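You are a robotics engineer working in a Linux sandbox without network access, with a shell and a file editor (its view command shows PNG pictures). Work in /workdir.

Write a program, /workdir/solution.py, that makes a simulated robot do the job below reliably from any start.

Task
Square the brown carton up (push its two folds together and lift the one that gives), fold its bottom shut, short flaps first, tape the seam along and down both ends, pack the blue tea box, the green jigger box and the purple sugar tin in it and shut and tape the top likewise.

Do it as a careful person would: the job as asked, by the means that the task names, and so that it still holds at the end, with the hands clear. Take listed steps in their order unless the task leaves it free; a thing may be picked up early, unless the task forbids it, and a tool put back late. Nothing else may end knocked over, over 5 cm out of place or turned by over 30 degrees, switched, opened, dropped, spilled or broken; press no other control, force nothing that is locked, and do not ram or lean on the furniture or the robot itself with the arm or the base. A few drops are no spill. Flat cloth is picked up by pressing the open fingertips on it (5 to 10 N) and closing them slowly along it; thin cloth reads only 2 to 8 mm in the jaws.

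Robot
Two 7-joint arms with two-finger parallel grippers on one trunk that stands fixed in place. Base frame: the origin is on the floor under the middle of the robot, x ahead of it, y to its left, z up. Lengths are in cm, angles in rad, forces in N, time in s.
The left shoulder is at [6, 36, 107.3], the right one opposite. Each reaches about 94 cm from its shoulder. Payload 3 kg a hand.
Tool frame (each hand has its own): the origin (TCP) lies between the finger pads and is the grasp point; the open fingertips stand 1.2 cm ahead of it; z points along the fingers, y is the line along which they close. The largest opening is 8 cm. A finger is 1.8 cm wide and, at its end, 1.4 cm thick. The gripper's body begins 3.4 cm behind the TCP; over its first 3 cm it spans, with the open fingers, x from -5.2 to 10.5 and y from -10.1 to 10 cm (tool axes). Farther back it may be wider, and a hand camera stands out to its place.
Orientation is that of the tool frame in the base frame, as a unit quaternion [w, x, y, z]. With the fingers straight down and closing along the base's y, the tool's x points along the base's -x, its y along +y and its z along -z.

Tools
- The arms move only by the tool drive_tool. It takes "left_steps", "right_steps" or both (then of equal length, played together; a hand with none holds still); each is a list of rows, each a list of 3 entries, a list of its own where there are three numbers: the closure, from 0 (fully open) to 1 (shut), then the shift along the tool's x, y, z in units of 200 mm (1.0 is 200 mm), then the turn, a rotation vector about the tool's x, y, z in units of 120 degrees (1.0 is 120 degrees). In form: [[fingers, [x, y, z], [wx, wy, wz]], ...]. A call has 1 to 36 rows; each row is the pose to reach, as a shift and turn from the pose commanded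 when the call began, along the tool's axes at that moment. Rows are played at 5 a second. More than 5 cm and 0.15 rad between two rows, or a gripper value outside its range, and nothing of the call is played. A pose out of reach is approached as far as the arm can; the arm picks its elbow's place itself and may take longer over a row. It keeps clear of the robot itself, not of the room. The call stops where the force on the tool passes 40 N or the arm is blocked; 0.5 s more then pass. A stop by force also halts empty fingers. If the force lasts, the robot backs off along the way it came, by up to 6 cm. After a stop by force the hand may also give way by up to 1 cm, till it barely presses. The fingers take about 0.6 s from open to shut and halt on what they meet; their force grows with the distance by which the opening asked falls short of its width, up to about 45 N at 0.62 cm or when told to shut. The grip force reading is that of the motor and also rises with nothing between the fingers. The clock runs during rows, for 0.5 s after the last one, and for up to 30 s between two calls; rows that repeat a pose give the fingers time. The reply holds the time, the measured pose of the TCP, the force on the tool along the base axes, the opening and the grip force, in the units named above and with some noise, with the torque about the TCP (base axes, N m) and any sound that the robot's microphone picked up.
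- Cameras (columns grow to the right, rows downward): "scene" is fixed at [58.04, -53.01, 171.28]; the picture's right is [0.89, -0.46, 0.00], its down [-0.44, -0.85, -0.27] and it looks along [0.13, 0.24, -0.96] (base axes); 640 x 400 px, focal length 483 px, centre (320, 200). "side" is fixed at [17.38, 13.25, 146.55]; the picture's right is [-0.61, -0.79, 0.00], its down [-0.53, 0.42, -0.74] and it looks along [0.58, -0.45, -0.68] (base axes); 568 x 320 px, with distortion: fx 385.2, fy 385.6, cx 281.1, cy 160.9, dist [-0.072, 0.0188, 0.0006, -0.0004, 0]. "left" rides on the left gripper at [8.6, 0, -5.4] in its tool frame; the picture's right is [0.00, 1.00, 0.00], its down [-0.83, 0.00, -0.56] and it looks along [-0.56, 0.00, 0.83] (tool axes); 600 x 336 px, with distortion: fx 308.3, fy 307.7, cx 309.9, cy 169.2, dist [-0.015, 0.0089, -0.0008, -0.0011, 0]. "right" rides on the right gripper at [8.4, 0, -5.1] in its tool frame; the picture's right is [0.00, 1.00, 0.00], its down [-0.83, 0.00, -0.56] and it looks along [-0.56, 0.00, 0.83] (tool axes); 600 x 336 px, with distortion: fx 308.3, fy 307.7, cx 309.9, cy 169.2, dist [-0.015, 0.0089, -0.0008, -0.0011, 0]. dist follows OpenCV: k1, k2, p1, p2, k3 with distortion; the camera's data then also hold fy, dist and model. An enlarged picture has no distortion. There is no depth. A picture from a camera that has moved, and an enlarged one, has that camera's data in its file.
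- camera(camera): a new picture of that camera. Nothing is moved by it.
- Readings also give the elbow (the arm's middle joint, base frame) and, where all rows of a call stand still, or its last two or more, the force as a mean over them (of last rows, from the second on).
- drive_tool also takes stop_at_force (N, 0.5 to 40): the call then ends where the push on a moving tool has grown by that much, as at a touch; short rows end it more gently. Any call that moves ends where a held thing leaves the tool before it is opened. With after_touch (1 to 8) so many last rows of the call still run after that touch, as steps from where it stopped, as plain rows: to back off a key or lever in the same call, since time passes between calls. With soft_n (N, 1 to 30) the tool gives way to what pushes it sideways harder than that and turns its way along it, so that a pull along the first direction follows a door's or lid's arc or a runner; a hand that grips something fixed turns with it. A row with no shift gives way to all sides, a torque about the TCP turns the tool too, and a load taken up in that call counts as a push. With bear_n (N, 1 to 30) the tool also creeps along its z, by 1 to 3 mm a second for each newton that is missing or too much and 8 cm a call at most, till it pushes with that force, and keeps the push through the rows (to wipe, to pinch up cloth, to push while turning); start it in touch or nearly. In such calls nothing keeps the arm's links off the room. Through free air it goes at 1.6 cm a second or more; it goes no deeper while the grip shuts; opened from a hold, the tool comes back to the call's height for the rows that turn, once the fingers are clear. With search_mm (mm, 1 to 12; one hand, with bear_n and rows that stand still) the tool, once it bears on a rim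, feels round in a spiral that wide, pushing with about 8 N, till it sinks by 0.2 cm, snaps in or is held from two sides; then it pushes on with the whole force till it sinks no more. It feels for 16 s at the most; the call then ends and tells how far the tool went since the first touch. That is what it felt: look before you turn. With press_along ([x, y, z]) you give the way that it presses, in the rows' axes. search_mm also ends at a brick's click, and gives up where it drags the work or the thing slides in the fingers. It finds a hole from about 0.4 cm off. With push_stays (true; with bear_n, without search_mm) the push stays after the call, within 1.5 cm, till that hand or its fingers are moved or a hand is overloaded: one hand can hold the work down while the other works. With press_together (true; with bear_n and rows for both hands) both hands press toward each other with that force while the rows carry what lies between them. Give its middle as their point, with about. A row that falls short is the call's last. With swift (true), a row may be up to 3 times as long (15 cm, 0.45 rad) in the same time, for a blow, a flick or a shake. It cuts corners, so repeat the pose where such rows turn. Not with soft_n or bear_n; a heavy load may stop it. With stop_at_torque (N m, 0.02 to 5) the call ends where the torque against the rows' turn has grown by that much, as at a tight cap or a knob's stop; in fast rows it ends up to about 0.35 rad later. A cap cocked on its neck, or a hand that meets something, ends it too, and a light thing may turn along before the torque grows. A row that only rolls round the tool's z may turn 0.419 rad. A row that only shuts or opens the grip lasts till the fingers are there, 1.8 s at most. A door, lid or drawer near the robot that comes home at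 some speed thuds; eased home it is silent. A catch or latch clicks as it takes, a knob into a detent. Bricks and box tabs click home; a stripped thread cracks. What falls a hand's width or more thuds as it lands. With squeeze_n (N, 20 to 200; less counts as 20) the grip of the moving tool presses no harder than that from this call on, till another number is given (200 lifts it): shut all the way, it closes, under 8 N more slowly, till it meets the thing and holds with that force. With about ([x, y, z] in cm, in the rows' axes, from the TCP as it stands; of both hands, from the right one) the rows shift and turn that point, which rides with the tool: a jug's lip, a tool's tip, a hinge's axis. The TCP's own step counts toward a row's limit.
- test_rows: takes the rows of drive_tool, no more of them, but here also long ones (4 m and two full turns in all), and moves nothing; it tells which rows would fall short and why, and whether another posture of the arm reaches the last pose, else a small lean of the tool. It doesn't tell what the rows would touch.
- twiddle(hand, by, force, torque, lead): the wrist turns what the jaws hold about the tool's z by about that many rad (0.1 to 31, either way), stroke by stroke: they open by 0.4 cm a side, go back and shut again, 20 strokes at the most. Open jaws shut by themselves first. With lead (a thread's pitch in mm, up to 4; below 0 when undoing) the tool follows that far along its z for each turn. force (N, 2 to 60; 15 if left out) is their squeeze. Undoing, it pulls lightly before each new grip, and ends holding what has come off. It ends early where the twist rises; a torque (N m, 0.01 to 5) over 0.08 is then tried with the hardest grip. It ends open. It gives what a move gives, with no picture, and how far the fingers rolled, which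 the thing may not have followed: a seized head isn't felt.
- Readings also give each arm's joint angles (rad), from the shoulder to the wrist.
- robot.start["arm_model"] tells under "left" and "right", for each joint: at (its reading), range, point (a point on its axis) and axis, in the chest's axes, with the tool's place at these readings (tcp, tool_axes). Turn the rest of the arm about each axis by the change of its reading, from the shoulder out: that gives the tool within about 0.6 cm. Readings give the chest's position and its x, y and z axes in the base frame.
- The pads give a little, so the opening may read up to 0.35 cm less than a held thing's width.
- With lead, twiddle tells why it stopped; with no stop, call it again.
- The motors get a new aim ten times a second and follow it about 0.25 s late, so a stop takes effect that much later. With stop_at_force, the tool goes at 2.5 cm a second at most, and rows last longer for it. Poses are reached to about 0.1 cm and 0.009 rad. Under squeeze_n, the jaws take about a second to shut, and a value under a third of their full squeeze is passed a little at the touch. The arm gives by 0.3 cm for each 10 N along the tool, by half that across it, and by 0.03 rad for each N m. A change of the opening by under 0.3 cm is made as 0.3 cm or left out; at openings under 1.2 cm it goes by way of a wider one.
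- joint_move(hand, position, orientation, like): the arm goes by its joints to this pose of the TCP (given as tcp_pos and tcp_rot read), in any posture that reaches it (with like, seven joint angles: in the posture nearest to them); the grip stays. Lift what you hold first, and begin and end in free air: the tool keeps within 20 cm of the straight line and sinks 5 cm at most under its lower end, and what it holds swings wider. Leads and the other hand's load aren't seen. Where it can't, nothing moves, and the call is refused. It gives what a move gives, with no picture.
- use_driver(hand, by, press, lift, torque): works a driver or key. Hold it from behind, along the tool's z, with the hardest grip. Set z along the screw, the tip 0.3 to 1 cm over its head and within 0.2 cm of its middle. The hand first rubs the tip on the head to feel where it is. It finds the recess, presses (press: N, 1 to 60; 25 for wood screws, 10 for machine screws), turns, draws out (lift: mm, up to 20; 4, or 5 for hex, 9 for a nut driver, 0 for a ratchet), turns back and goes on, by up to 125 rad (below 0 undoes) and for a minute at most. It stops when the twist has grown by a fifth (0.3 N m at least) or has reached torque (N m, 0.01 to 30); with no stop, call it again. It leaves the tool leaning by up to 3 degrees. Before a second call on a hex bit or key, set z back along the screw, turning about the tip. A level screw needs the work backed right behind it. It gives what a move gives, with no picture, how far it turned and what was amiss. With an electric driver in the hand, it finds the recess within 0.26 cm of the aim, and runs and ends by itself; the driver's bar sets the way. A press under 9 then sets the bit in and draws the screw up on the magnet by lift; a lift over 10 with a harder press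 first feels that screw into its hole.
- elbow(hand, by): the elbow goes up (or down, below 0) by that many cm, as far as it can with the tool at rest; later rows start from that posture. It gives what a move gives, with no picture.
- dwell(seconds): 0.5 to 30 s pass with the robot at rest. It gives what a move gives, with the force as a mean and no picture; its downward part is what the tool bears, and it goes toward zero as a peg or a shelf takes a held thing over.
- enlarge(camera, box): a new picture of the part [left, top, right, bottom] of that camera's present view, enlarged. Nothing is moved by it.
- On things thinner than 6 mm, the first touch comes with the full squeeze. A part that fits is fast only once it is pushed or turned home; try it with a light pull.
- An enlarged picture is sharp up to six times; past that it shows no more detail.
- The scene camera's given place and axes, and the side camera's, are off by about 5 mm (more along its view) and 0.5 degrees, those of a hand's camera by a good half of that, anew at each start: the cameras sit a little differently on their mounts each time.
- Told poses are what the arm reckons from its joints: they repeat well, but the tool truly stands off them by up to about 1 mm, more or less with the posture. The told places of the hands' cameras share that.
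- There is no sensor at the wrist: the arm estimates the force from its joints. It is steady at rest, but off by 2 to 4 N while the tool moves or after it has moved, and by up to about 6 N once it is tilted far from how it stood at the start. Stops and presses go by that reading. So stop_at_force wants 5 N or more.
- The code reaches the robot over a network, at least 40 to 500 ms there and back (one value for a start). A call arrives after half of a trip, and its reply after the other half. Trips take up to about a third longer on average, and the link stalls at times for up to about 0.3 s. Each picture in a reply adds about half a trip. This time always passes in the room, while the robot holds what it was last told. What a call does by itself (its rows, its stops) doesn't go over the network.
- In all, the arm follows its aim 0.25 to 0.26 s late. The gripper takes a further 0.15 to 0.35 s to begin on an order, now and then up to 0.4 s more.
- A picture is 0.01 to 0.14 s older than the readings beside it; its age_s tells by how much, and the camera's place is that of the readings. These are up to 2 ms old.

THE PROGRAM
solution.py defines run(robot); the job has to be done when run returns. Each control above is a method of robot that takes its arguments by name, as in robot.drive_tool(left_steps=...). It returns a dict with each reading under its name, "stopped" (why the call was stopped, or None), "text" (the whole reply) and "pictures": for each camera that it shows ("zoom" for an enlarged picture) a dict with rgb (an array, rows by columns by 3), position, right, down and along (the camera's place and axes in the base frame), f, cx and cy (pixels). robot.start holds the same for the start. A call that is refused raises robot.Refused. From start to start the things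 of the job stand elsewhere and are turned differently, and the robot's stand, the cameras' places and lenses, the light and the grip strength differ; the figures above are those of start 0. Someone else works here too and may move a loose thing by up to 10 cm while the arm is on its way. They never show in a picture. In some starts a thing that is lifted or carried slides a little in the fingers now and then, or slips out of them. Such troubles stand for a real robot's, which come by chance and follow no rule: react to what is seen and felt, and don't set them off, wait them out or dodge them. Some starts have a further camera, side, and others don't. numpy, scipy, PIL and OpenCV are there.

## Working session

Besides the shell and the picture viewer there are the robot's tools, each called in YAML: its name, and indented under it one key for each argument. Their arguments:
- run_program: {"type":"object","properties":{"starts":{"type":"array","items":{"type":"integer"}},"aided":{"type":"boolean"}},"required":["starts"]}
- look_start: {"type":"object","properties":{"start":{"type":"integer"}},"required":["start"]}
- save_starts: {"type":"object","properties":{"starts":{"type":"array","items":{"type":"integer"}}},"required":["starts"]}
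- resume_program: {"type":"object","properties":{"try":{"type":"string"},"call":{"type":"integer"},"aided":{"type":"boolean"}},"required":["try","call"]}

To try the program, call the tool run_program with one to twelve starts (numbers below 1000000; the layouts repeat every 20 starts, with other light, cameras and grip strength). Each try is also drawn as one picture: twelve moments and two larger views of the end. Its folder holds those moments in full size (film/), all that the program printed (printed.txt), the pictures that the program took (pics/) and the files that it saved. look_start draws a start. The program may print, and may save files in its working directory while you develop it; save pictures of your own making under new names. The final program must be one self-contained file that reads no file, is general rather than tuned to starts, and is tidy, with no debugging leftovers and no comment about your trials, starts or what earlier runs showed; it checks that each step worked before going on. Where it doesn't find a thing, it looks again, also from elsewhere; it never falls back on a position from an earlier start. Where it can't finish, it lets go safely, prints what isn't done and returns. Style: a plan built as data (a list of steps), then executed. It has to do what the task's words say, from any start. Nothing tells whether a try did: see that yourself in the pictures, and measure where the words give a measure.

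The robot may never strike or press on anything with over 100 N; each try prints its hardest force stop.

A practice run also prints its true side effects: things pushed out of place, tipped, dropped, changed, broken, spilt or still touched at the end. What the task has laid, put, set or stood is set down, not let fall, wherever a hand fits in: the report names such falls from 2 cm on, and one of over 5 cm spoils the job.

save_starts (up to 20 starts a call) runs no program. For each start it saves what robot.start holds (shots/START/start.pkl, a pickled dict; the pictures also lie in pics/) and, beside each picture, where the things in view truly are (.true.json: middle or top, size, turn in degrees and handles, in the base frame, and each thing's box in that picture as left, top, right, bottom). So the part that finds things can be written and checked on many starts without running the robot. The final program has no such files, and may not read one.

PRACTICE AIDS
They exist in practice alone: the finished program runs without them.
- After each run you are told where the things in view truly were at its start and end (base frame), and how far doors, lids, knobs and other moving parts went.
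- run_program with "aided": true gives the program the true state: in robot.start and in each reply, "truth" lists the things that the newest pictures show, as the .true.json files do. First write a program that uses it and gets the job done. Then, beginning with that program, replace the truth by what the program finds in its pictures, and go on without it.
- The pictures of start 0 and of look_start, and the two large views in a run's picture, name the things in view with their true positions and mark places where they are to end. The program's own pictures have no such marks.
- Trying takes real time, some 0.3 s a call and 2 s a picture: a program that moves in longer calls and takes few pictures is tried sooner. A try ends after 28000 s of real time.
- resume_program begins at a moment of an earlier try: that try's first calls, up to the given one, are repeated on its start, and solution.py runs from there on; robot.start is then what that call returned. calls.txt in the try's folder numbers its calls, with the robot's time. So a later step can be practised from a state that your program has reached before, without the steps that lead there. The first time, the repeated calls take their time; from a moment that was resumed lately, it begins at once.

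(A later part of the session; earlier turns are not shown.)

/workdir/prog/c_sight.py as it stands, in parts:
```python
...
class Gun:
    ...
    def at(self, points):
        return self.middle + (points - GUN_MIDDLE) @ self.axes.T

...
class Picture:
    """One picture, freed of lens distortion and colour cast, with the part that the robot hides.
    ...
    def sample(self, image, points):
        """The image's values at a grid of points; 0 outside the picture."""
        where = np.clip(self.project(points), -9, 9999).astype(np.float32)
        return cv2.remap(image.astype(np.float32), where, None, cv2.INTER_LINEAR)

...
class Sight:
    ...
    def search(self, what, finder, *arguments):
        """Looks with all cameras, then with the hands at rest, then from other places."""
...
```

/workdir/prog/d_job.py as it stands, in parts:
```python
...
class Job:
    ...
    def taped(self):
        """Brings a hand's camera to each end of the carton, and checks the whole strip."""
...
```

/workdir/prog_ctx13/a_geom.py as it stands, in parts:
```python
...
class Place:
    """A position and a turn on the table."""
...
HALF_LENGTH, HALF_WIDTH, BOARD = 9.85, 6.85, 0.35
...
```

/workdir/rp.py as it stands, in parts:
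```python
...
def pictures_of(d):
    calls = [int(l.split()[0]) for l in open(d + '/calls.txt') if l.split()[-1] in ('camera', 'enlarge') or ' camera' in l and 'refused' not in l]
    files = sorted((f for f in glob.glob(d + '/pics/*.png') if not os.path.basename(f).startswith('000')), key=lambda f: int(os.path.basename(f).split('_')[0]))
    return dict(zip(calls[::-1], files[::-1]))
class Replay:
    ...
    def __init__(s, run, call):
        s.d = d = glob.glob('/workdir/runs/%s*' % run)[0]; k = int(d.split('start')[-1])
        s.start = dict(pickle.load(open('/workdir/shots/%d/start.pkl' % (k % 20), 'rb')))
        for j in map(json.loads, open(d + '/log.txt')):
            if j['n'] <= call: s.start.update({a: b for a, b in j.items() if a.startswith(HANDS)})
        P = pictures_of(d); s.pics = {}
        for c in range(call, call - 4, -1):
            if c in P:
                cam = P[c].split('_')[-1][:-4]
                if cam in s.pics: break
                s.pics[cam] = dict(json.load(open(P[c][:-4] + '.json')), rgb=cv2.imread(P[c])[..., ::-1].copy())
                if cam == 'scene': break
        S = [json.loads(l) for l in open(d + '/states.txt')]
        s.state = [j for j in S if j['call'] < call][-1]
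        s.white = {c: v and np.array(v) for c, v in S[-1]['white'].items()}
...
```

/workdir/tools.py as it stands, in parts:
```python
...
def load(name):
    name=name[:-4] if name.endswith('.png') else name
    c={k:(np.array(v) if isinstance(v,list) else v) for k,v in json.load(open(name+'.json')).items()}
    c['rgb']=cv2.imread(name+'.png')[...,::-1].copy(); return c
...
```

run_program:
  starts: [60,65,78,71,75,77,79,66]
  aided: true

```text
start 60: the program ran to its end; ended at 1160 s after 588 calls; force stops 0; side effects: none; picture: runs/087_start60/film.png
truly, at the start (base frame, cm): blue tea box middle [61.9, -17.6, 76.1], turned 49.0 degrees; brown carton inside top [73.2, -33.3, 80.8], turned -153.0 degrees; green jigger box middle [68.7, 5.0, 76.1], turned -145.0 degrees; purple sugar tin middle [86.6, -13.1, 76.0], turned 132.0 degrees; brown carton right bottom flap middle [57.3, -37.4, 74.4], turned to -0.0 degrees (shut 90.0, open 0.0); brown carton back bottom flap middle [59.8, -35.7, 75.0], turned to 0.0 degrees (shut 90.0, open 0.0); brown carton right wall middle [60.9, -44.5, 74.4], turned to 2.0 degrees (shut 90.0, open 0.0); brown carton back wall middle [63.6, -43.2, 75.0], turned to 178.0 degrees (shut 90.0, open 0.0); brown carton right top flap middle [64.5, -51.7, 74.4], turned to -0.0 degrees (shut 90.0, open 0.0); brown carton back top flap middle [67.4, -50.7, 75.0], turned to 0.0 degrees (shut 90.0, open 0.0); brown carton front bottom flap middle [71.4, -29.8, 74.2], turned to 0.0 degrees (shut 90.0, open 0.0); brown carton left bottom flap middle [74.3, -28.8, 74.8], turned to 0.0 degrees (shut 90.0, open 0.0); brown carton left wall middle [77.9, -35.9, 74.8], turned to 2.0 degrees (shut 90.0, open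 0.0); brown carton front top flap middle [79.0, -44.8, 74.2], turned to 0.0 degrees (shut 90.0, open 0.0); brown carton left top flap middle [81.5, -43.1, 74.8], turned to 0.0 degrees (shut 90.0, open 0.0)
truly, at the end (base frame, cm): brown carton middle [64.7, -15.3, 85.6], turned -17.0 degrees; blue tea box middle [70.1, 25.0, 76.1], turned 90.0 degrees; brown carton inside top [66.7, -8.9, 90.1], turned -17.0 degrees; green jigger box middle [60.0, 25.2, 76.1], turned -90.0 degrees; purple sugar tin middle [80.0, 25.0, 76.0], turned -133.0 degrees; brown carton left bottom flap middle [60.9, -7.2, 90.3], turned to 90.0 degrees (shut 90.0, open 0.0); brown carton left wall middle [57.8, -6.1, 85.6], turned to 87.1 degrees (shut 90.0, open 0.0); brown carton front bottom flap middle [65.7, -12.1, 90.7], turned to 90.3 degrees (shut 90.0, open 0.0); brown carton back bottom flap middle [68.4, -5.9, 90.7], turned to 90.3 degrees (shut 90.0, open 0.0); brown carton back wall middle [69.4, -2.7, 85.6], turned to 92.9 degrees (shut 90.0, open 0.0)
truly, parts that move: brown carton right bottom flap turns from 90 (shut) to 0 (open) degrees: -0 at the start, -0 to 146.8 on the way, 90 at the end; brown carton back bottom flap turns from 90 (shut) to 0 (open) degrees: 0 at the start, 0 to 90.4 on the way, 90.3 at the end; brown carton right wall turns from 90 (shut) to 0 (open) degrees: 2 at the start, 2 to 135 on the way, 87.1 at the end; brown carton back wall turns from 90 (shut) to 0 (open) degrees: 178 at the start, 45 to 178 on the way, 92.9 at the end; brown carton right top flap turns from 90 (shut) to 0 (open) degrees: -0 at the start, -0.1 to -0 on the way, -0.1 at the end; brown carton back top flap turns from 90 (shut) to 0 (open) degrees: 0 at the start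, 0 to 1.1 on the way, 0.5 at the end; brown carton front bottom flap turns from 90 (shut) to 0 (open) degrees: 0 at the start, 0 to 90.4 on the way, 90.3 at the end; brown carton left bottom flap turns from 90 (shut) to 0 (open) degrees: 0 at the start, 0 to 147.4 on the way, 90 at the end
step 1 call 35 ['hover', 'travel', 'play', 'need']
set the things aside: a move was stopped: stopped in row 11 (left hand): the held thing left the tool; the commanded pose is now the measured one
letting go: the blue tea box is not in the fingers
step 1 call 102 ['hover', 'rise', 'play', 'need']
set the things aside: a move was stopped: stopped in row 2 (left hand): the held thing left the tool; the commanded pose is now the measured one
letting go: the purple sugar tin is not in the fingers
step 7 call 368 ['tape_seam', 'lay_gun_down', 'play', 'need']
tape the bottom: a move was stopped: stopped in row 13 (right hand): the held thing left the tool; the commanded pose is now the measured one
step 7 call 468 ['close_in', 'approach', 'on_roll', 'need']
tape the bottom: the tape gun lies out of reach
step 7 call 488 ['close_in', 'approach', 'on_roll', 'need']
tape the bottom: the tape gun lies out of reach
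step 7 call 508 ['close_in', 'approach', 'on_roll', 'need']
tape the bottom: the tape gun lies out of reach
step 7 call 528 ['close_in', 'approach', 'on_roll', 'need']
tape the bottom: the tape gun lies out of reach
step 7 call 548 ['close_in', 'approach', 'on_roll', 'need']
tape the bottom: the tape gun lies out of reach
step 7 call 568 ['close_in', 'approach', 'on_roll', 'need']
tape the bottom: the tape gun lies out of reach
step 7 call 588 ['close_in', 'approach', 'on_roll', 'need']
tape the bottom: the tape gun lies out of reach
GAVE UP at 7
carton 66.64 -8.94 -20.7

start 65: the program ran to its end; ended at 1786 s after 1235 calls; force stops 0; side effects: purple sugar tin was let fall 2 cm into its place; picture: runs/087_start65/film.png
truly, at the start (base frame, cm): brown carton middle [72.1, -28.5, 74.2], turned -100.0 degrees; blue tea box middle [65.9, -5.7, 76.1], turned 112.0 degrees; brown carton inside top [67.7, -27.7, 80.8], turned -100.0 degrees; green jigger box middle [86.4, -13.1, 76.1], turned -57.0 degrees; purple sugar tin middle [80.1, -0.3, 76.0], turned 7.0 degrees; brown carton back bottom flap middle [61.6, -39.8, 75.0], turned to 0.0 degrees (shut 90.0, open 0.0); brown carton back wall middle [69.9, -41.3, 75.0], turned to 178.0 degrees (shut 90.0, open 0.0); brown carton front bottom flap middle [63.8, -27.0, 74.2], turned to 0.0 degrees (shut 90.0, open 0.0); brown carton left bottom flap middle [64.7, -24.1, 74.8], turned to 0.0 degrees (shut 90.0, open 0.0); brown carton back top flap middle [78.1, -42.7, 75.0], turned to 0.0 degrees (shut 90.0, open 0.0); brown carton left wall middle [72.6, -25.5, 74.8], turned to 2.0 degrees (shut 90.0, open 0.0)
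truly, at the end (base frame, cm): brown carton middle [65.9, -15.9, 79.2], turned 162.0 degrees
truly, parts that move: brown carton back bottom flap turns from 90 (shut) to 0 (open) degrees: 0 at the start, 0 to 90.4 on the way, 90 at the end; brown carton back wall turns from 90 (shut) to 0 (open) degrees: 178 at the start, 45 to 178 on the way, 92.9 at the end; brown carton front bottom flap turns from 90 (shut) to 0 (open) degrees: 0 at the start, -0.3 to 90.4 on the way, 90 at the end; brown carton left bottom flap turns from 90 (shut) to 0 (open) degrees: 0 at the start, 0 to 151 on the way, 89.7 at the end; brown carton back top flap turns from 90 (shut) to 0 (open) degrees: 0 at the start, -128 to 90.4 on the way, 90.3 at the end; brown carton left wall turns from 90 (shut) to 0 (open) degrees: 2 at the start, 2 to 135 on the way, 87.1 at the end; brown carton left top flap turns from 90 (shut) to 0 (open) degrees: 0 at the start, -108.2 to 159.3 on the way, 96.5 at the end; brown carton front top flap turns from 90 (shut) to 0 (open) degrees: 0 at the start, -131.5 to 90.5 on the way, 90.3 at the end
step 7 call 320 ['tape_seam', 'need']
tape the bottom: the tape has a gap
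step 7 call 429 ['tape_seam', 'need']
tape the bottom: the tape has a gap
step 18 call 764 ['tape_seam', 'need']
tape the top: the tape has a gap
step 18 call 875 ['tape_seam', 'need']
tape the top: the tape has a gap
step 18 call 989 ['tape_seam', 'need']
tape the top: the tape has a gap
step 18 call 1107 ['tape_seam', 'need']
tape the top: the tape has a gap
step 18 call 1220 ['tape_seam', 'need']
tape the top: the tape has a gap
ALL DONE t=1786
carton 67.58 -9.04 -17.5

start 78: the program ran to its end; ended at 1154 s after 834 calls; force stops 0; side effects: kit sugar was dropped, not set down; purple sugar tin was let fall 16 cm into its place; picture: runs/087_start78/film.png
truly, at the start (base frame, cm): brown carton middle [67.6, -22.3, 74.2], turned -81.0 degrees; blue tea box middle [57.2, 2.2, 76.1], turned -108.0 degrees; brown carton inside top [63.2, -23.0, 80.8], turned -81.0 degrees; green jigger box middle [71.3, -1.7, 76.1], turned 124.0 degrees; purple sugar tin middle [90.4, 8.1, 76.0], turned 51.0 degrees; brown carton back bottom flap middle [61.2, -36.4, 75.0], turned to 0.0 degrees (shut 90.0, open 0.0); brown carton front bottom flap middle [59.3, -23.6, 74.2], turned to 0.0 degrees (shut 90.0, open 0.0); brown carton left bottom flap middle [59.2, -20.5, 74.8], turned to 0.0 degrees (shut 90.0, open 0.0); brown carton back wall middle [69.5, -35.2, 75.0], turned to 178.0 degrees (shut 90.0, open 0.0); brown carton left wall middle [67.1, -19.3, 74.8], turned to 2.0 degrees (shut 90.0, open 0.0); brown carton back top flap middle [77.8, -33.9, 75.0], turned to 0.0 degrees (shut 90.0, open 0.0); brown carton front top flap middle [75.9, -21.1, 74.2], turned to 0.0 degrees (shut 90.0, open 0.0); brown carton left top flap middle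 [75.0, -18.1, 74.8], turned to 0.0 degrees (shut 90.0, open 0.0); teal tape gun middle [75.0, -60.1, 76.9], turned 10.0 degrees
truly, at the end (base frame, cm): brown carton middle [63.8, -15.9, 79.2], turned 160.0 degrees; blue tea box middle [65.7, -10.8, 76.5], turned -109.0 degrees; green jigger box middle [65.7, -9.8, 80.7], turned 73.0 degrees; purple sugar tin middle [59.9, -11.3, 76.7], turned -155.0 degrees; brown carton front top flap middle [62.8, -19.0, 85.1], turned to -75.5 degrees (shut 90.0, open 0.0); brown carton right top flap middle [53.8, -5.5, 85.5], turned to -62.1 degrees (shut 90.0, open 0.0); brown carton back top flap middle [68.8, -0.1, 85.1], turned to -76.1 degrees (shut 90.0, open 0.0)
truly, parts that move: brown carton back bottom flap turns from 90 (shut) to 0 (open) degrees: 0 at the start, 0 to 90.4 on the way, 90.1 at the end; brown carton front bottom flap turns from 90 (shut) to 0 (open) degrees: 0 at the start, -0.4 to 90.4 on the way, 90.1 at the end; brown carton left bottom flap turns from 90 (shut) to 0 (open) degrees: 0 at the start, 0 to 149.6 on the way, 89.8 at the end; brown carton back wall turns from 90 (shut) to 0 (open) degrees: 178 at the start, 45 to 178 on the way, 93 at the end; brown carton left wall turns from 90 (shut) to 0 (open) degrees: 2 at the start, 2 to 135 on the way, 87 at the end; brown carton back top flap turns from 90 (shut) to 0 (open) degrees: 0 at the start, -127.3 to 0.9 on the way, -76.1 at the end; brown carton front top flap turns from 90 (shut) to 0 (open) degrees: 0 at the start, -126.9 to 1.4 on the way, -75.5 at the end; brown carton left top flap turns from 90 (shut) to 0 (open) degrees: 0 at the start, -103.3 to 0 on the way, -60.7 at the end
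step 1 call 21 ['shift', 'go', 'play', 'need']
set the things aside: a move was stopped: stopped in row 1 (left hand): the held thing left the tool; the commanded pose is now the measured one
letting go: a move was stopped: stopped in row 1 (left hand): the held thing left the tool; the commanded pose is now the measured one
step 1 call 35 ['hover', 'travel', 'play', 'need']
set the things aside: a move was stopped: stopped in row 23 (left hand): the held thing left the tool; the commanded pose is now the measured one
letting go: the purple sugar tin is not in the fingers
step 15 call 493 ['approach', 'travel', 'play', 'need']
pack the purple sugar tin: a move was stopped: stopped in row 20 (left hand): the held thing left the tool; the commanded pose is now the measured one
letting go: the purple sugar tin is not in the fingers
step 15 call 545 ['pack', 'search', 'need']
pack the purple sugar tin: the purple sugar tin is not to be seen
step 15 call 593 ['pack', 'search', 'need']
pack the purple sugar tin: the purple sugar tin is not to be seen
step 15 call 641 ['pack', 'search', 'need']
pack the purple sugar tin: the purple sugar tin is not to be seen
step 15 call 689 ['pack', 'search', 'need']
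pack the purple sugar tin: the purple sugar tin is not to be seen
step 15 call 737 ['pack', 'search', 'need']
pack the purple sugar tin: the purple sugar tin is not to be seen
step 15 call 785 ['pack', 'search', 'need']
pack the purple sugar tin: the purple sugar tin is not to be seen
step 15 call 833 ['pack', 'search', 'need']
pack the purple sugar tin: the purple sugar tin is not to be seen
GAVE UP at 15
carton 65.71 -9.67 -18.3

start 71: the program ran to its end; ended at 2020 s after 1090 calls; force stops 0; side effects: none; picture: runs/087_start71/film.png
truly, at the start (base frame, cm): brown carton middle [68.4, -25.7, 74.2], turned 47.0 degrees; blue tea box middle [66.3, -1.5, 76.1], turned 49.0 degrees; brown carton inside top [71.7, -28.7, 80.8], turned 47.0 degrees; green jigger box middle [72.6, 16.7, 76.1], turned -67.0 degrees; purple sugar tin middle [83.6, 6.4, 76.0], turned -66.0 degrees; brown carton left top flap middle [60.5, -22.5, 74.8], turned to 0.0 degrees (shut 90.0, open 0.0); brown carton front top flap middle [62.2, -20.0, 74.2], turned to 0.0 degrees (shut 90.0, open 0.0); brown carton left wall middle [66.4, -27.9, 74.8], turned to 2.0 degrees (shut 90.0, open 0.0); brown carton left bottom flap middle [72.3, -33.3, 74.8], turned to 0.0 degrees (shut 90.0, open 0.0); brown carton front bottom flap middle [74.6, -31.4, 74.2], turned to 0.0 degrees (shut 90.0, open 0.0); brown carton back top flap middle [71.0, -10.5, 75.0], turned to 0.0 degrees (shut 90.0, open 0.0); brown carton right top flap middle [73.3, -8.5, 74.4], turned to -0.0 degrees (shut 90.0, open 0.0); brown carton back wall middle [77.2, -16.1, 75.0], turned to 178.0 degrees (shut 90.0, open 0.0)
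truly, at the end (base frame, cm): brown carton middle [66.9, -15.2, 85.6], turned -12.0 degrees; blue tea box middle [80.1, 25.0, 76.1], turned 90.0 degrees; brown carton inside top [68.4, -8.7, 90.1], turned -12.0 degrees; green jigger box middle [60.0, 25.1, 76.1], turned -90.0 degrees; purple sugar tin middle [70.0, 24.9, 76.0], turned 24.0 degrees; brown carton left bottom flap middle [62.4, -7.5, 90.3], turned to 90.5 degrees (shut 90.0, open 0.0); brown carton left wall middle [59.2, -6.7, 85.6], turned to 87.2 degrees (shut 90.0, open 0.0); brown carton front bottom flap middle [67.7, -12.0, 90.7], turned to 90.3 degrees (shut 90.0, open 0.0)
truly, parts that move: brown carton left top flap turns from 90 (shut) to 0 (open) degrees: 0 at the start, 0 to 0.5 on the way, 0.3 at the end; brown carton front top flap turns from 90 (shut) to 0 (open) degrees: 0 at the start, 0 to 2.4 on the way, 0.9 at the end; brown carton left wall turns from 90 (shut) to 0 (open) degrees: 2 at the start, 2 to 135 on the way, 87.2 at the end; brown carton left bottom flap turns from 90 (shut) to 0 (open) degrees: 0 at the start, 0 to 149.9 on the way, 90.5 at the end; brown carton front bottom flap turns from 90 (shut) to 0 (open) degrees: 0 at the start, 0 to 90.4 on the way, 90.3 at the end; brown carton back top flap turns from 90 (shut) to 0 (open) degrees: 0 at the start, -0.6 to 1 on the way, 0.9 at the end; brown carton right top flap turns from 90 (shut) to 0 (open) degrees: -0 at the start, -0.1 to -0 on the way, -0.1 at the end; brown carton back wall turns from 90 (shut) to 0 (open) degrees: 178 at the start, 45 to 178 on the way, 92.8 at the end
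step 1 call 18 ['hover', 'travel', 'play', 'need']
set the things aside: a move was stopped: stopped in row 12 (left hand): the held thing left the tool; the commanded pose is now the measured one
letting go: the green jigger box is not in the fingers
step 7 call 357 ['tape_seam', 'need']
tape the bottom: the tape has a gap
step 7 call 464 ['tape_seam', 'need']
tape the bottom: the tape has a gap
step 7 call 575 ['tape_seam', 'need']
tape the bottom: the tape has a gap
step 7 call 635 ['tape_seam', 'tape_far_end', 'need']
tape the bottom: the tape did not take on the carton
step 7 call 758 ['tape_seam', 'need']
tape the bottom: the tape has a gap
step 7 call 871 ['tape_seam', 'need']
tape the bottom: the tape has a gap
step 7 call 971 ['tape_seam', 'lay_gun_down', 'play', 'need']
tape the bottom: a move was stopped: stopped in row 13 (right hand): the held thing left the tool; the commanded pose is now the measured one
step 7 call 1090 ['tape_seam', 'need']
tape the bottom: the tape has a gap
GAVE UP at 7
carton 67.81 -8.76 -14.8

start 75: the program ran to its end; ended at 1085 s after 709 calls; force stops 0; side effects: purple sugar tin was let fall 2 cm into its place; picture: runs/087_start75/film.png
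truly, at the start (base frame, cm): brown carton middle [73.8, -23.4, 74.2], turned -97.0 degrees; blue tea box middle [77.0, -6.0, 76.1], turned -69.0 degrees; brown carton inside top [69.3, -22.8, 80.8], turned -97.0 degrees; green jigger box middle [88.0, -5.9, 76.1], turned 106.0 degrees; purple sugar tin middle [81.1, 13.5, 76.0], turned -109.0 degrees; brown carton back bottom flap middle [63.8, -35.2, 75.0], turned to 0.0 degrees (shut 90.0, open 0.0); brown carton right bottom flap middle [63.8, -38.2, 74.4], turned to -0.0 degrees (shut 90.0, open 0.0); brown carton back wall middle [72.1, -36.2, 75.0], turned to 178.0 degrees (shut 90.0, open 0.0); brown carton right wall middle [71.7, -39.3, 74.4], turned to 2.0 degrees (shut 90.0, open 0.0); brown carton front bottom flap middle [65.4, -22.3, 74.2], turned to 0.0 degrees (shut 90.0, open 0.0); brown carton left bottom flap middle [66.2, -19.4, 74.8], turned to 0.0 degrees (shut 90.0, open 0.0); brown carton back top flap middle [80.4, -37.3, 75.0], turned to 0.0 degrees (shut 90.0, open 0.0); brown carton left wall middle [74.1, -20.4, 74.8], turned to 2.0 degrees (shut 90.0, open 0.0); brown carton front top flap middle [82.1, -24.4, 74.2], turned to 0.0 degrees (shut 90.0, open 0.0); brown carton left top flap middle [82.1, -21.4, 74.8], turned to 0.0 degrees (shut 90.0, open 0.0); teal tape gun middle [85.0, -60.1, 76.9], turned 10.0 degrees
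truly, at the end (base frame, cm): brown carton middle [70.2, -12.5, 79.2], turned 160.0 degrees
truly, parts that move: brown carton back bottom flap turns from 90 (shut) to 0 (open) degrees: 0 at the start, 0 to 90.4 on the way, 90 at the end; brown carton right bottom flap turns from 90 (shut) to 0 (open) degrees: -0 at the start, -0 to 151.7 on the way, 89.8 at the end; brown carton back wall turns from 90 (shut) to 0 (open) degrees: 178 at the start, 45 to 178 on the way, 93 at the end; brown carton right wall turns from 90 (shut) to 0 (open) degrees: 2 at the start, 2 to 135 on the way, 87 at the end; brown carton front bottom flap turns from 90 (shut) to 0 (open) degrees: 0 at the start, 0 to 90.4 on the way, 90 at the end; brown carton left bottom flap turns from 90 (shut) to 0 (open) degrees: 0 at the start, 0 to 149.3 on the way, 89.7 at the end; brown carton back top flap turns from 90 (shut) to 0 (open) degrees: 0 at the start, -128.6 to 90.4 on the way, 90.3 at the end; brown carton left wall turns from 90 (shut) to 0 (open) degrees: 2 at the start, 2 to 135 on the way, 87 at the end
step 1 call 34 ['hover', 'rise', 'play', 'need']
set the things aside: a move was stopped: stopped in row 2 (left hand): the held thing left the tool; the commanded pose is now the measured one
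letting go: the blue tea box is not in the fingers
step 1 call 65 ['move_item', 'take', 'descend', 'need']
set the things aside: the fingers met something on the way down to the green jigger box
ALL DONE t=1084
carton 71.58 -6.02 -20.4

start 77: the program ran to its end; ended at 993 s after 671 calls; force stops 0; side effects: none; picture: runs/087_start77/film.png
truly, at the start (base frame, cm): brown carton middle [76.9, -24.0, 74.2], turned -84.0 degrees; blue tea box middle [70.4, 6.1, 76.1], turned -34.0 degrees; brown carton inside top [72.5, -24.4, 80.8], turned -84.0 degrees; green jigger box middle [67.0, -6.3, 76.1], turned -176.0 degrees; purple sugar tin middle [81.1, 4.3, 76.0], turned -90.0 degrees; brown carton back bottom flap middle [69.8, -37.7, 75.0], turned to 0.0 degrees (shut 90.0, open 0.0); brown carton front bottom flap middle [68.6, -24.8, 74.2], turned to 0.0 degrees (shut 90.0, open 0.0); brown carton left bottom flap middle [68.7, -21.8, 74.8], turned to 0.0 degrees (shut 90.0, open 0.0); brown carton right bottom flap middle [70.5, -40.7, 74.4], turned to -0.0 degrees (shut 90.0, open 0.0); brown carton back wall middle [78.2, -36.9, 75.0], turned to 178.0 degrees (shut 90.0, open 0.0); brown carton left wall middle [76.6, -21.0, 74.8], turned to 2.0 degrees (shut 90.0, open 0.0); brown carton right wall middle [78.5, -40.0, 74.4], turned to 2.0 degrees (shut 90.0, open 0.0)
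truly, at the end (base frame, cm): brown carton middle [64.8, -15.6, 79.2], turned 160.0 degrees
truly, parts that move: brown carton back bottom flap turns from 90 (shut) to 0 (open) degrees: 0 at the start, 0 to 90.4 on the way, 90 at the end; brown carton front bottom flap turns from 90 (shut) to 0 (open) degrees: 0 at the start, -0.2 to 90.4 on the way, 90 at the end; brown carton left bottom flap turns from 90 (shut) to 0 (open) degrees: 0 at the start, 0 to 149.3 on the way, 89.6 at the end; brown carton right bottom flap turns from 90 (shut) to 0 (open) degrees: -0 at the start, -0 to 150 on the way, 89.6 at the end; brown carton back wall turns from 90 (shut) to 0 (open) degrees: 178 at the start, 45 to 178 on the way, 92.9 at the end; brown carton left wall turns from 90 (shut) to 0 (open) degrees: 2 at the start, 2 to 135 on the way, 87.1 at the end; brown carton right wall turns from 90 (shut) to 0 (open) degrees: 2 at the start, 2 to 135 on the way, 87.1 at the end; brown carton left top flap turns from 90 (shut) to 0 (open) degrees: 0 at the start, -105.9 to 153.5 on the way, 92.9 at the end
step 7 call 233 ['tape_seam', 'tape_far_end', 'need']
tape the bottom: the tape did not take on the carton
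ALL DONE t=993
carton 66.33 -9.26 -20.2

start 79: the program ran to its end; ended at 2711 s after 1729 calls; force stops 0; side effects: purple sugar tin was let fall 2 cm into its place; picture: runs/087_start79/film.png
truly, at the start (base frame, cm): brown carton middle [74.8, -17.2, 74.2], turned -140.0 degrees; blue tea box middle [64.1, 7.8, 76.1], turned 117.0 degrees; brown carton inside top [71.9, -13.8, 80.8], turned -140.0 degrees; green jigger box middle [76.0, 5.7, 76.1], turned 40.0 degrees; purple sugar tin middle [89.5, 7.0, 76.0], turned -50.0 degrees; brown carton right bottom flap middle [57.4, -21.4, 74.4], turned to -0.0 degrees (shut 90.0, open 0.0); brown carton back bottom flap middle [59.5, -19.2, 75.0], turned to 0.0 degrees (shut 90.0, open 0.0); brown carton right wall middle [62.6, -27.5, 74.4], turned to 2.0 degrees (shut 90.0, open 0.0); brown carton back wall middle [64.9, -25.6, 75.0], turned to 178.0 degrees (shut 90.0, open 0.0); brown carton right top flap middle [67.8, -33.6, 74.4], turned to -0.0 degrees (shut 90.0, open 0.0); brown carton back top flap middle [70.3, -32.0, 75.0], turned to 0.0 degrees (shut 90.0, open 0.0); brown carton front bottom flap middle [69.4, -10.8, 74.2], turned to 0.0 degrees (shut 90.0, open 0.0); brown carton left bottom flap middle [71.9, -9.1, 74.8], turned to 0.0 degrees (shut 90.0, open 0.0); brown carton left wall middle [77.1, -15.2, 74.8], turned to 2.0 degrees (shut 90.0, open 0.0); brown carton front top flap middle [80.2, -23.5, 74.2], turned to 0.0 degrees (shut 90.0, open 0.0)
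truly, at the end (base frame, cm): brown carton middle [67.0, -16.4, 79.2], turned 164.0 degrees
truly, parts that move: brown carton right bottom flap turns from 90 (shut) to 0 (open) degrees: -0 at the start, -0 to 149.5 on the way, 89.6 at the end; brown carton back bottom flap turns from 90 (shut) to 0 (open) degrees: 0 at the start, 0 to 90.4 on the way, 90 at the end; brown carton right wall turns from 90 (shut) to 0 (open) degrees: 2 at the start, 2 to 135 on the way, 87 at the end; brown carton back wall turns from 90 (shut) to 0 (open) degrees: 178 at the start, 45 to 178 on the way, 93 at the end; brown carton right top flap turns from 90 (shut) to 0 (open) degrees: -0 at the start, -108.5 to 140.6 on the way, 90 at the end; brown carton back top flap turns from 90 (shut) to 0 (open) degrees: 0 at the start, -129.3 to 90.4 on the way, 90.3 at the end; brown carton front bottom flap turns from 90 (shut) to 0 (open) degrees: 0 at the start, -0.1 to 90.4 on the way, 90 at the end; brown carton left bottom flap turns from 90 (shut) to 0 (open) degrees: 0 at the start, 0 to 150.4 on the way, 89.7 at the end
step 1 call 18 ['hover', 'travel', 'play', 'need']
set the things aside: a move was stopped: stopped in row 8 (left hand): the held thing left the tool; the commanded pose is now the measured one
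letting go: the blue tea box is not in the fingers
step 1 call 83 ['hover', 'travel', 'play', 'need']
set the things aside: a move was stopped: stopped in row 15 (left hand): the held thing left the tool; the commanded pose is now the measured one
letting go: the purple sugar tin is not in the fingers
step 1 call 132 ['hover', 'travel', 'play', 'need']
set the things aside: a move was stopped: stopped in row 8 (left hand): the held thing left the tool; the commanded pose is now the measured one
letting go: the green jigger box is not in the fingers
step 7 call 392 ['tape_seam', 'need']
tape the bottom: the tape has a gap
step 7 call 501 ['tape_seam', 'need']
tape the bottom: the tape has a gap
step 18 call 945 ['tape_seam', 'need']
tape the top: the tape has a gap
step 18 call 1055 ['tape_seam', 'need']
tape the top: the tape has a gap
step 18 call 1166 ['tape_seam', 'need']
tape the top: the tape has a gap
step 18 call 1279 ['tape_seam', 'need']
tape the top: the tape has a gap
step 18 call 1390 ['tape_seam', 'need']
tape the top: the tape has a gap
step 18 call 1502 ['tape_seam', 'need']
tape the top: the tape has a gap
step 18 call 1616 ['tape_seam', 'need']
tape the top: the tape has a gap
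step 18 call 1729 ['tape_seam', 'need']
tape the top: the tape has a gap
GAVE UP at 18
carton 68.3 -9.51 -15.8

start 66: the program ran to its end; ended at 1894 s after 1081 calls; force stops 0; side effects: none; picture: runs/087_start66/film.png
truly, at the start (base frame, cm): brown carton middle [75.1, -32.2, 74.2], turned -116.0 degrees; blue tea box middle [81.9, 7.1, 76.1], turned -48.0 degrees; brown carton inside top [71.1, -30.3, 80.8], turned -116.0 degrees; green jigger box middle [68.1, 13.1, 76.1], turned 0.0 degrees; purple sugar tin middle [78.8, -9.4, 76.0], turned -179.0 degrees; brown carton back bottom flap middle [61.9, -40.4, 75.0], turned to 0.0 degrees (shut 90.0, open 0.0); brown carton front bottom flap middle [67.5, -28.6, 74.2], turned to 0.0 degrees (shut 90.0, open 0.0); brown carton right bottom flap middle [61.0, -43.2, 74.4], turned to -0.0 degrees (shut 90.0, open 0.0); brown carton left bottom flap middle [69.2, -26.1, 74.8], turned to 0.0 degrees (shut 90.0, open 0.0); brown carton back wall middle [69.5, -44.0, 75.0], turned to 178.0 degrees (shut 90.0, open 0.0); brown carton left wall middle [76.4, -29.5, 74.8], turned to 2.0 degrees (shut 90.0, open 0.0); brown carton back top flap middle [77.0, -47.6, 75.0], turned to 0.0 degrees (shut 90.0, open 0.0)
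truly, at the end (base frame, cm): brown carton middle [65.6, -15.5, 85.6], turned -15.0 degrees; blue tea box middle [70.2, 25.2, 76.1], turned -90.0 degrees; brown carton inside top [67.4, -9.0, 90.1], turned -15.0 degrees; green jigger box middle [60.2, 25.3, 76.1], turned 91.0 degrees; purple sugar tin middle [83.2, 24.8, 76.0], turned 91.0 degrees; brown carton front bottom flap middle [66.5, -12.3, 90.7], turned to 90.3 degrees (shut 90.0, open 0.0); brown carton left bottom flap middle [61.5, -7.6, 90.3], turned to 90.4 degrees (shut 90.0, open 0.0); brown carton left wall middle [58.4, -6.5, 85.6], turned to 87.1 degrees (shut 90.0, open 0.0)
truly, parts that move: brown carton back bottom flap turns from 90 (shut) to 0 (open) degrees: 0 at the start, 0 to 90.4 on the way, 90.4 at the end; brown carton front bottom flap turns from 90 (shut) to 0 (open) degrees: 0 at the start, 0 to 90.4 on the way, 90.3 at the end; brown carton right bottom flap turns from 90 (shut) to 0 (open) degrees: -0 at the start, -0 to 151 on the way, 91.3 at the end; brown carton left bottom flap turns from 90 (shut) to 0 (open) degrees: 0 at the start, 0 to 149.7 on the way, 90.4 at the end; brown carton back wall turns from 90 (shut) to 0 (open) degrees: 178 at the start, 45 to 178 on the way, 92.9 at the end; brown carton left wall turns from 90 (shut) to 0 (open) degrees: 2 at the start, 2 to 135 on the way, 87.1 at the end; brown carton back top flap turns from 90 (shut) to 0 (open) degrees: 0 at the start, -0.3 to 1.2 on the way, 0.9 at the end; brown carton right wall turns from 90 (shut) to 0 (open) degrees: 2 at the start, 2 to 135 on the way, 87.1 at the end
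step 7 call 295 ['tape_seam', 'need']
tape the bottom: the tape has a gap
step 7 call 401 ['tape_seam', 'need']
tape the bottom: the tape has a gap
step 7 call 458 ['tape_seam', 'tape_far_end', 'need']
tape the bottom: the tape did not take on the carton
letting go: a move was stopped: stopped in row 5 (right hand): the held thing left the tool; the commanded pose is now the measured one
step 7 call 648 ['tape_seam', 'need']
tape the bottom: the tape has a gap
step 7 call 753 ['tape_seam', 'need']
tape the bottom: the tape has a gap
step 7 call 862 ['tape_seam', 'need']
tape the bottom: the tape has a gap
step 7 call 971 ['tape_seam', 'need']
tape the bottom: the tape has a gap
step 7 call 1081 ['tape_seam', 'need']
tape the bottom: the tape has a gap
GAVE UP at 7
carton 67.16 -9.21 -17.8
```

```bash
cd /workdir
for d in runs/087*; do echo $d; grep taped $d/sight.txt | cut -c1-90 | head -7; done
```

```text
runs/087_start60
  #381 taped   [0.00 0.06 at 66.51 -9.01 -20.3 16.88]    0.0s
  #478 taped   [0.00 0.17 at 66.56 -9.00 -20.5 16.88]    0.0s
  #498 taped   [0.00 0.10 at 66.58 -8.96 -20.4 16.88]    0.0s
  #518 taped   [0.00 0.10 at 66.59 -8.93 -20.4 16.88]    0.0s
  #538 taped   [0.00 0.14 at 66.58 -8.95 -20.4 16.88]    0.0s
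  #558 taped   [0.00 0.14 at 66.61 -8.94 -20.5 16.88]    0.0s
  #578 taped   [0.00 0.12 at 66.64 -8.94 -20.7 16.88]    0.0s
runs/087_start65
  #320 taped   [0.00 0.44 at 66.87 -8.95 -19.9 16.88]    0.0s
  #330 taped   [0.00 0.34 at 66.95 -8.94 -19.9 16.88]    0.0s
  #429 taped   [0.07 0.38 at 67.12 -8.93 -19.4 16.88]    0.0s
  #440 taped   [0.00 0.39 0.72 0.77 0.07 0.19 at 67.20 -8.90 -19.4 16.88]    0.0s
  #764 taped   [0.00 0.36 at 66.70 -8.92 -17.8 10.50]    0.0s
  #775 taped   [0.00 0.32 at 66.76 -8.91 -18.0 10.50]    0.0s
  #875 taped   [0.00 0.42 at 66.89 -8.84 -17.9 10.50]    0.0s
runs/087_start66
  #295 taped   [0.00 0.07 at 66.49 -9.31 -21.2 16.88]    0.0s
  #305 taped   [0.00 0.02 at 66.52 -9.29 -21.0 16.88]    0.0s
  #401 taped   [0.00 0.03 at 66.81 -9.37 -20.1 16.88]    0.0s
  #411 taped   [0.00 0.04 at 66.83 -9.38 -20.1 16.88]    0.0s
  #475 taped   [0.00 0.35 at 61.44 -6.93 -23.7 16.88]    0.0s
  #648 taped   [0.00 0.02 at 66.45 -9.11 -20.9 16.88]    0.0s
  #658 taped   [0.00 0.02 at 66.43 -9.13 -21.1 16.88]    0.0s
runs/087_start71
  #357 taped   [0.00 0.13 at 66.41 -8.82 -20.8 16.88]    0.0s
  #367 taped   [0.00 0.09 at 66.43 -8.78 -20.9 16.88]    0.0s
  #464 taped   [0.00 0.09 at 66.56 -8.78 -20.2 16.88]    0.0s
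  #474 taped   [0.00 0.10 at 66.57 -8.74 -20.4 16.88]    0.0s
  #575 taped   [0.00 0.08 at 66.68 -8.75 -19.9 16.88]    0.0s
  #586 taped   [0.00 0.08 at 66.72 -8.72 -19.9 16.88]    0.0s
  #658 taped   [0.00 0.11 at 66.90 -8.80 -18.7 16.88]    0.0s
runs/087_start75
  #345 taped   [0.09 0.44 0.80 0.82 0.04 0.29 at 71.83 -6.03 -18.8 16.88]    0.0s
  #705 taped   [0.03 0.34 0.78 0.78 0.36 0.42 at 71.58 -6.02 -20.4 10.50]    0.0s
runs/087_start77
  #339 taped   [0.08 0.46 0.84 0.85 0.06 0.22 at 66.48 -9.11 -19.7 16.88]    0.0s
  #667 taped   [0.09 0.50 0.60 0.68 0.34 0.40 at 66.33 -9.26 -20.2 10.50]    0.0s
runs/087_start78
  #333 taped   [0.40 0.90 0.74 0.76 0.20 0.26 at 66.39 -9.59 -20.8 16.88]    0.0s
runs/087_start79
  #392 taped   [0.00 0.41 at 67.09 -8.76 -19.7 16.88]    0.0s
  #402 taped   [0.00 0.44 at 67.19 -8.72 -19.5 16.88]    0.0s
  #501 taped   [0.00 0.41 at 67.51 -8.64 -18.7 16.88]    0.0s
  #512 taped   [0.00 0.43 at 67.58 -8.61 -18.2 16.88]    0.0s
  #611 taped   [0.28 0.65 0.74 0.76 0.18 0.24 at 68.56 -8.25 -12.9 16.88]    0.0s
  #945 taped   [0.00 0.36 at 66.41 -9.48 -20.7 10.50]    0.0s
  #956 taped   [0.00 0.40 at 66.48 -9.44 -20.5 10.50]    0.0s
```

```bash
cd /workdir && cat > lg2.py <<'E'
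"""lg2.py RUN[:k,k..] ... : near wall, top and far wall at each taped() look"""
from rp import *
ims=[];L=[]
for a in sys.argv[1:]:
  pre,*ks=a.split(':')
  for d in sorted(glob.glob('runs/%s*'%pre)):
    looks=[l for l in open(d+'/sight.txt') if ' taped ' in l and ' at ' in l]
    PP=pictures_of(d)
    for i,l in enumerate(looks):
        if ks and str(i) not in ks[0].split(','): continue
        call=int(l.split()[0][1:]); x,y,yaw,top=map(float,re.search(r' at (\S+) (\S+) (\S+) ([\d.]+)',l).groups()); c=Place(x,y,yaw)
        pics={}
        for n in range(call,call-12,-1):
            if n in PP:
                cam=PP[n].split('_')[-1][:-4]
                pics.setdefault(cam,dict(json.load(open(PP[n][:-4]+'.json')),rgb=cv2.imread(PP[n])[...,::-1].copy()))
        row=[]
        for cam,pts,g in (('left',[[c.at(-HALF_LENGTH,-u,top-v) for u in np.arange(-7,7,.125)] for v in np.arange(-1,11,.125)],2.0),
                          ('left',[[c.at(u,-v,top) for u in np.arange(-11,11,.125)] for v in np.arange(-6,6,.125)],1.1),
                          ('right',[[c.at(HALF_LENGTH,u,top-v) for u in np.arange(-7,7,.125)] for v in np.arange(-1,11,.125)],1.5)):
            P=Picture(pics[cam],[],np.zeros(2)); im=np.exp(P.sample(P.logs,np.array(pts)))-6
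            row.append(np.clip(im[...,::-1]*g,0,255).astype(np.uint8))
        im=np.ascontiguousarray(np.hstack(row)); cv2.putText(im,'%s #%d %s'%(d[5:].replace('start',''),call,'B' if top>12 else 'T'),(116,10),0,.4,(255,255,255)); ims.append(im)
while len(ims)%3: ims.append(np.zeros_like(ims[0]))
cv2.imwrite('v/m.png',np.vstack([np.hstack([np.pad(i,((2,2),(4,4),(0,0))) for i in ims[k:k+3]]) for k in range(0,len(ims),3)]))
E
python3 lg2.py 087_start60:0 087_start65:0,2,4,5,7 087_start66:0,2 087_start71:0,2 087_start75 087_start77 087_start78:0 087_start79:0,2,4,5,7
```

```text
(no output)
```

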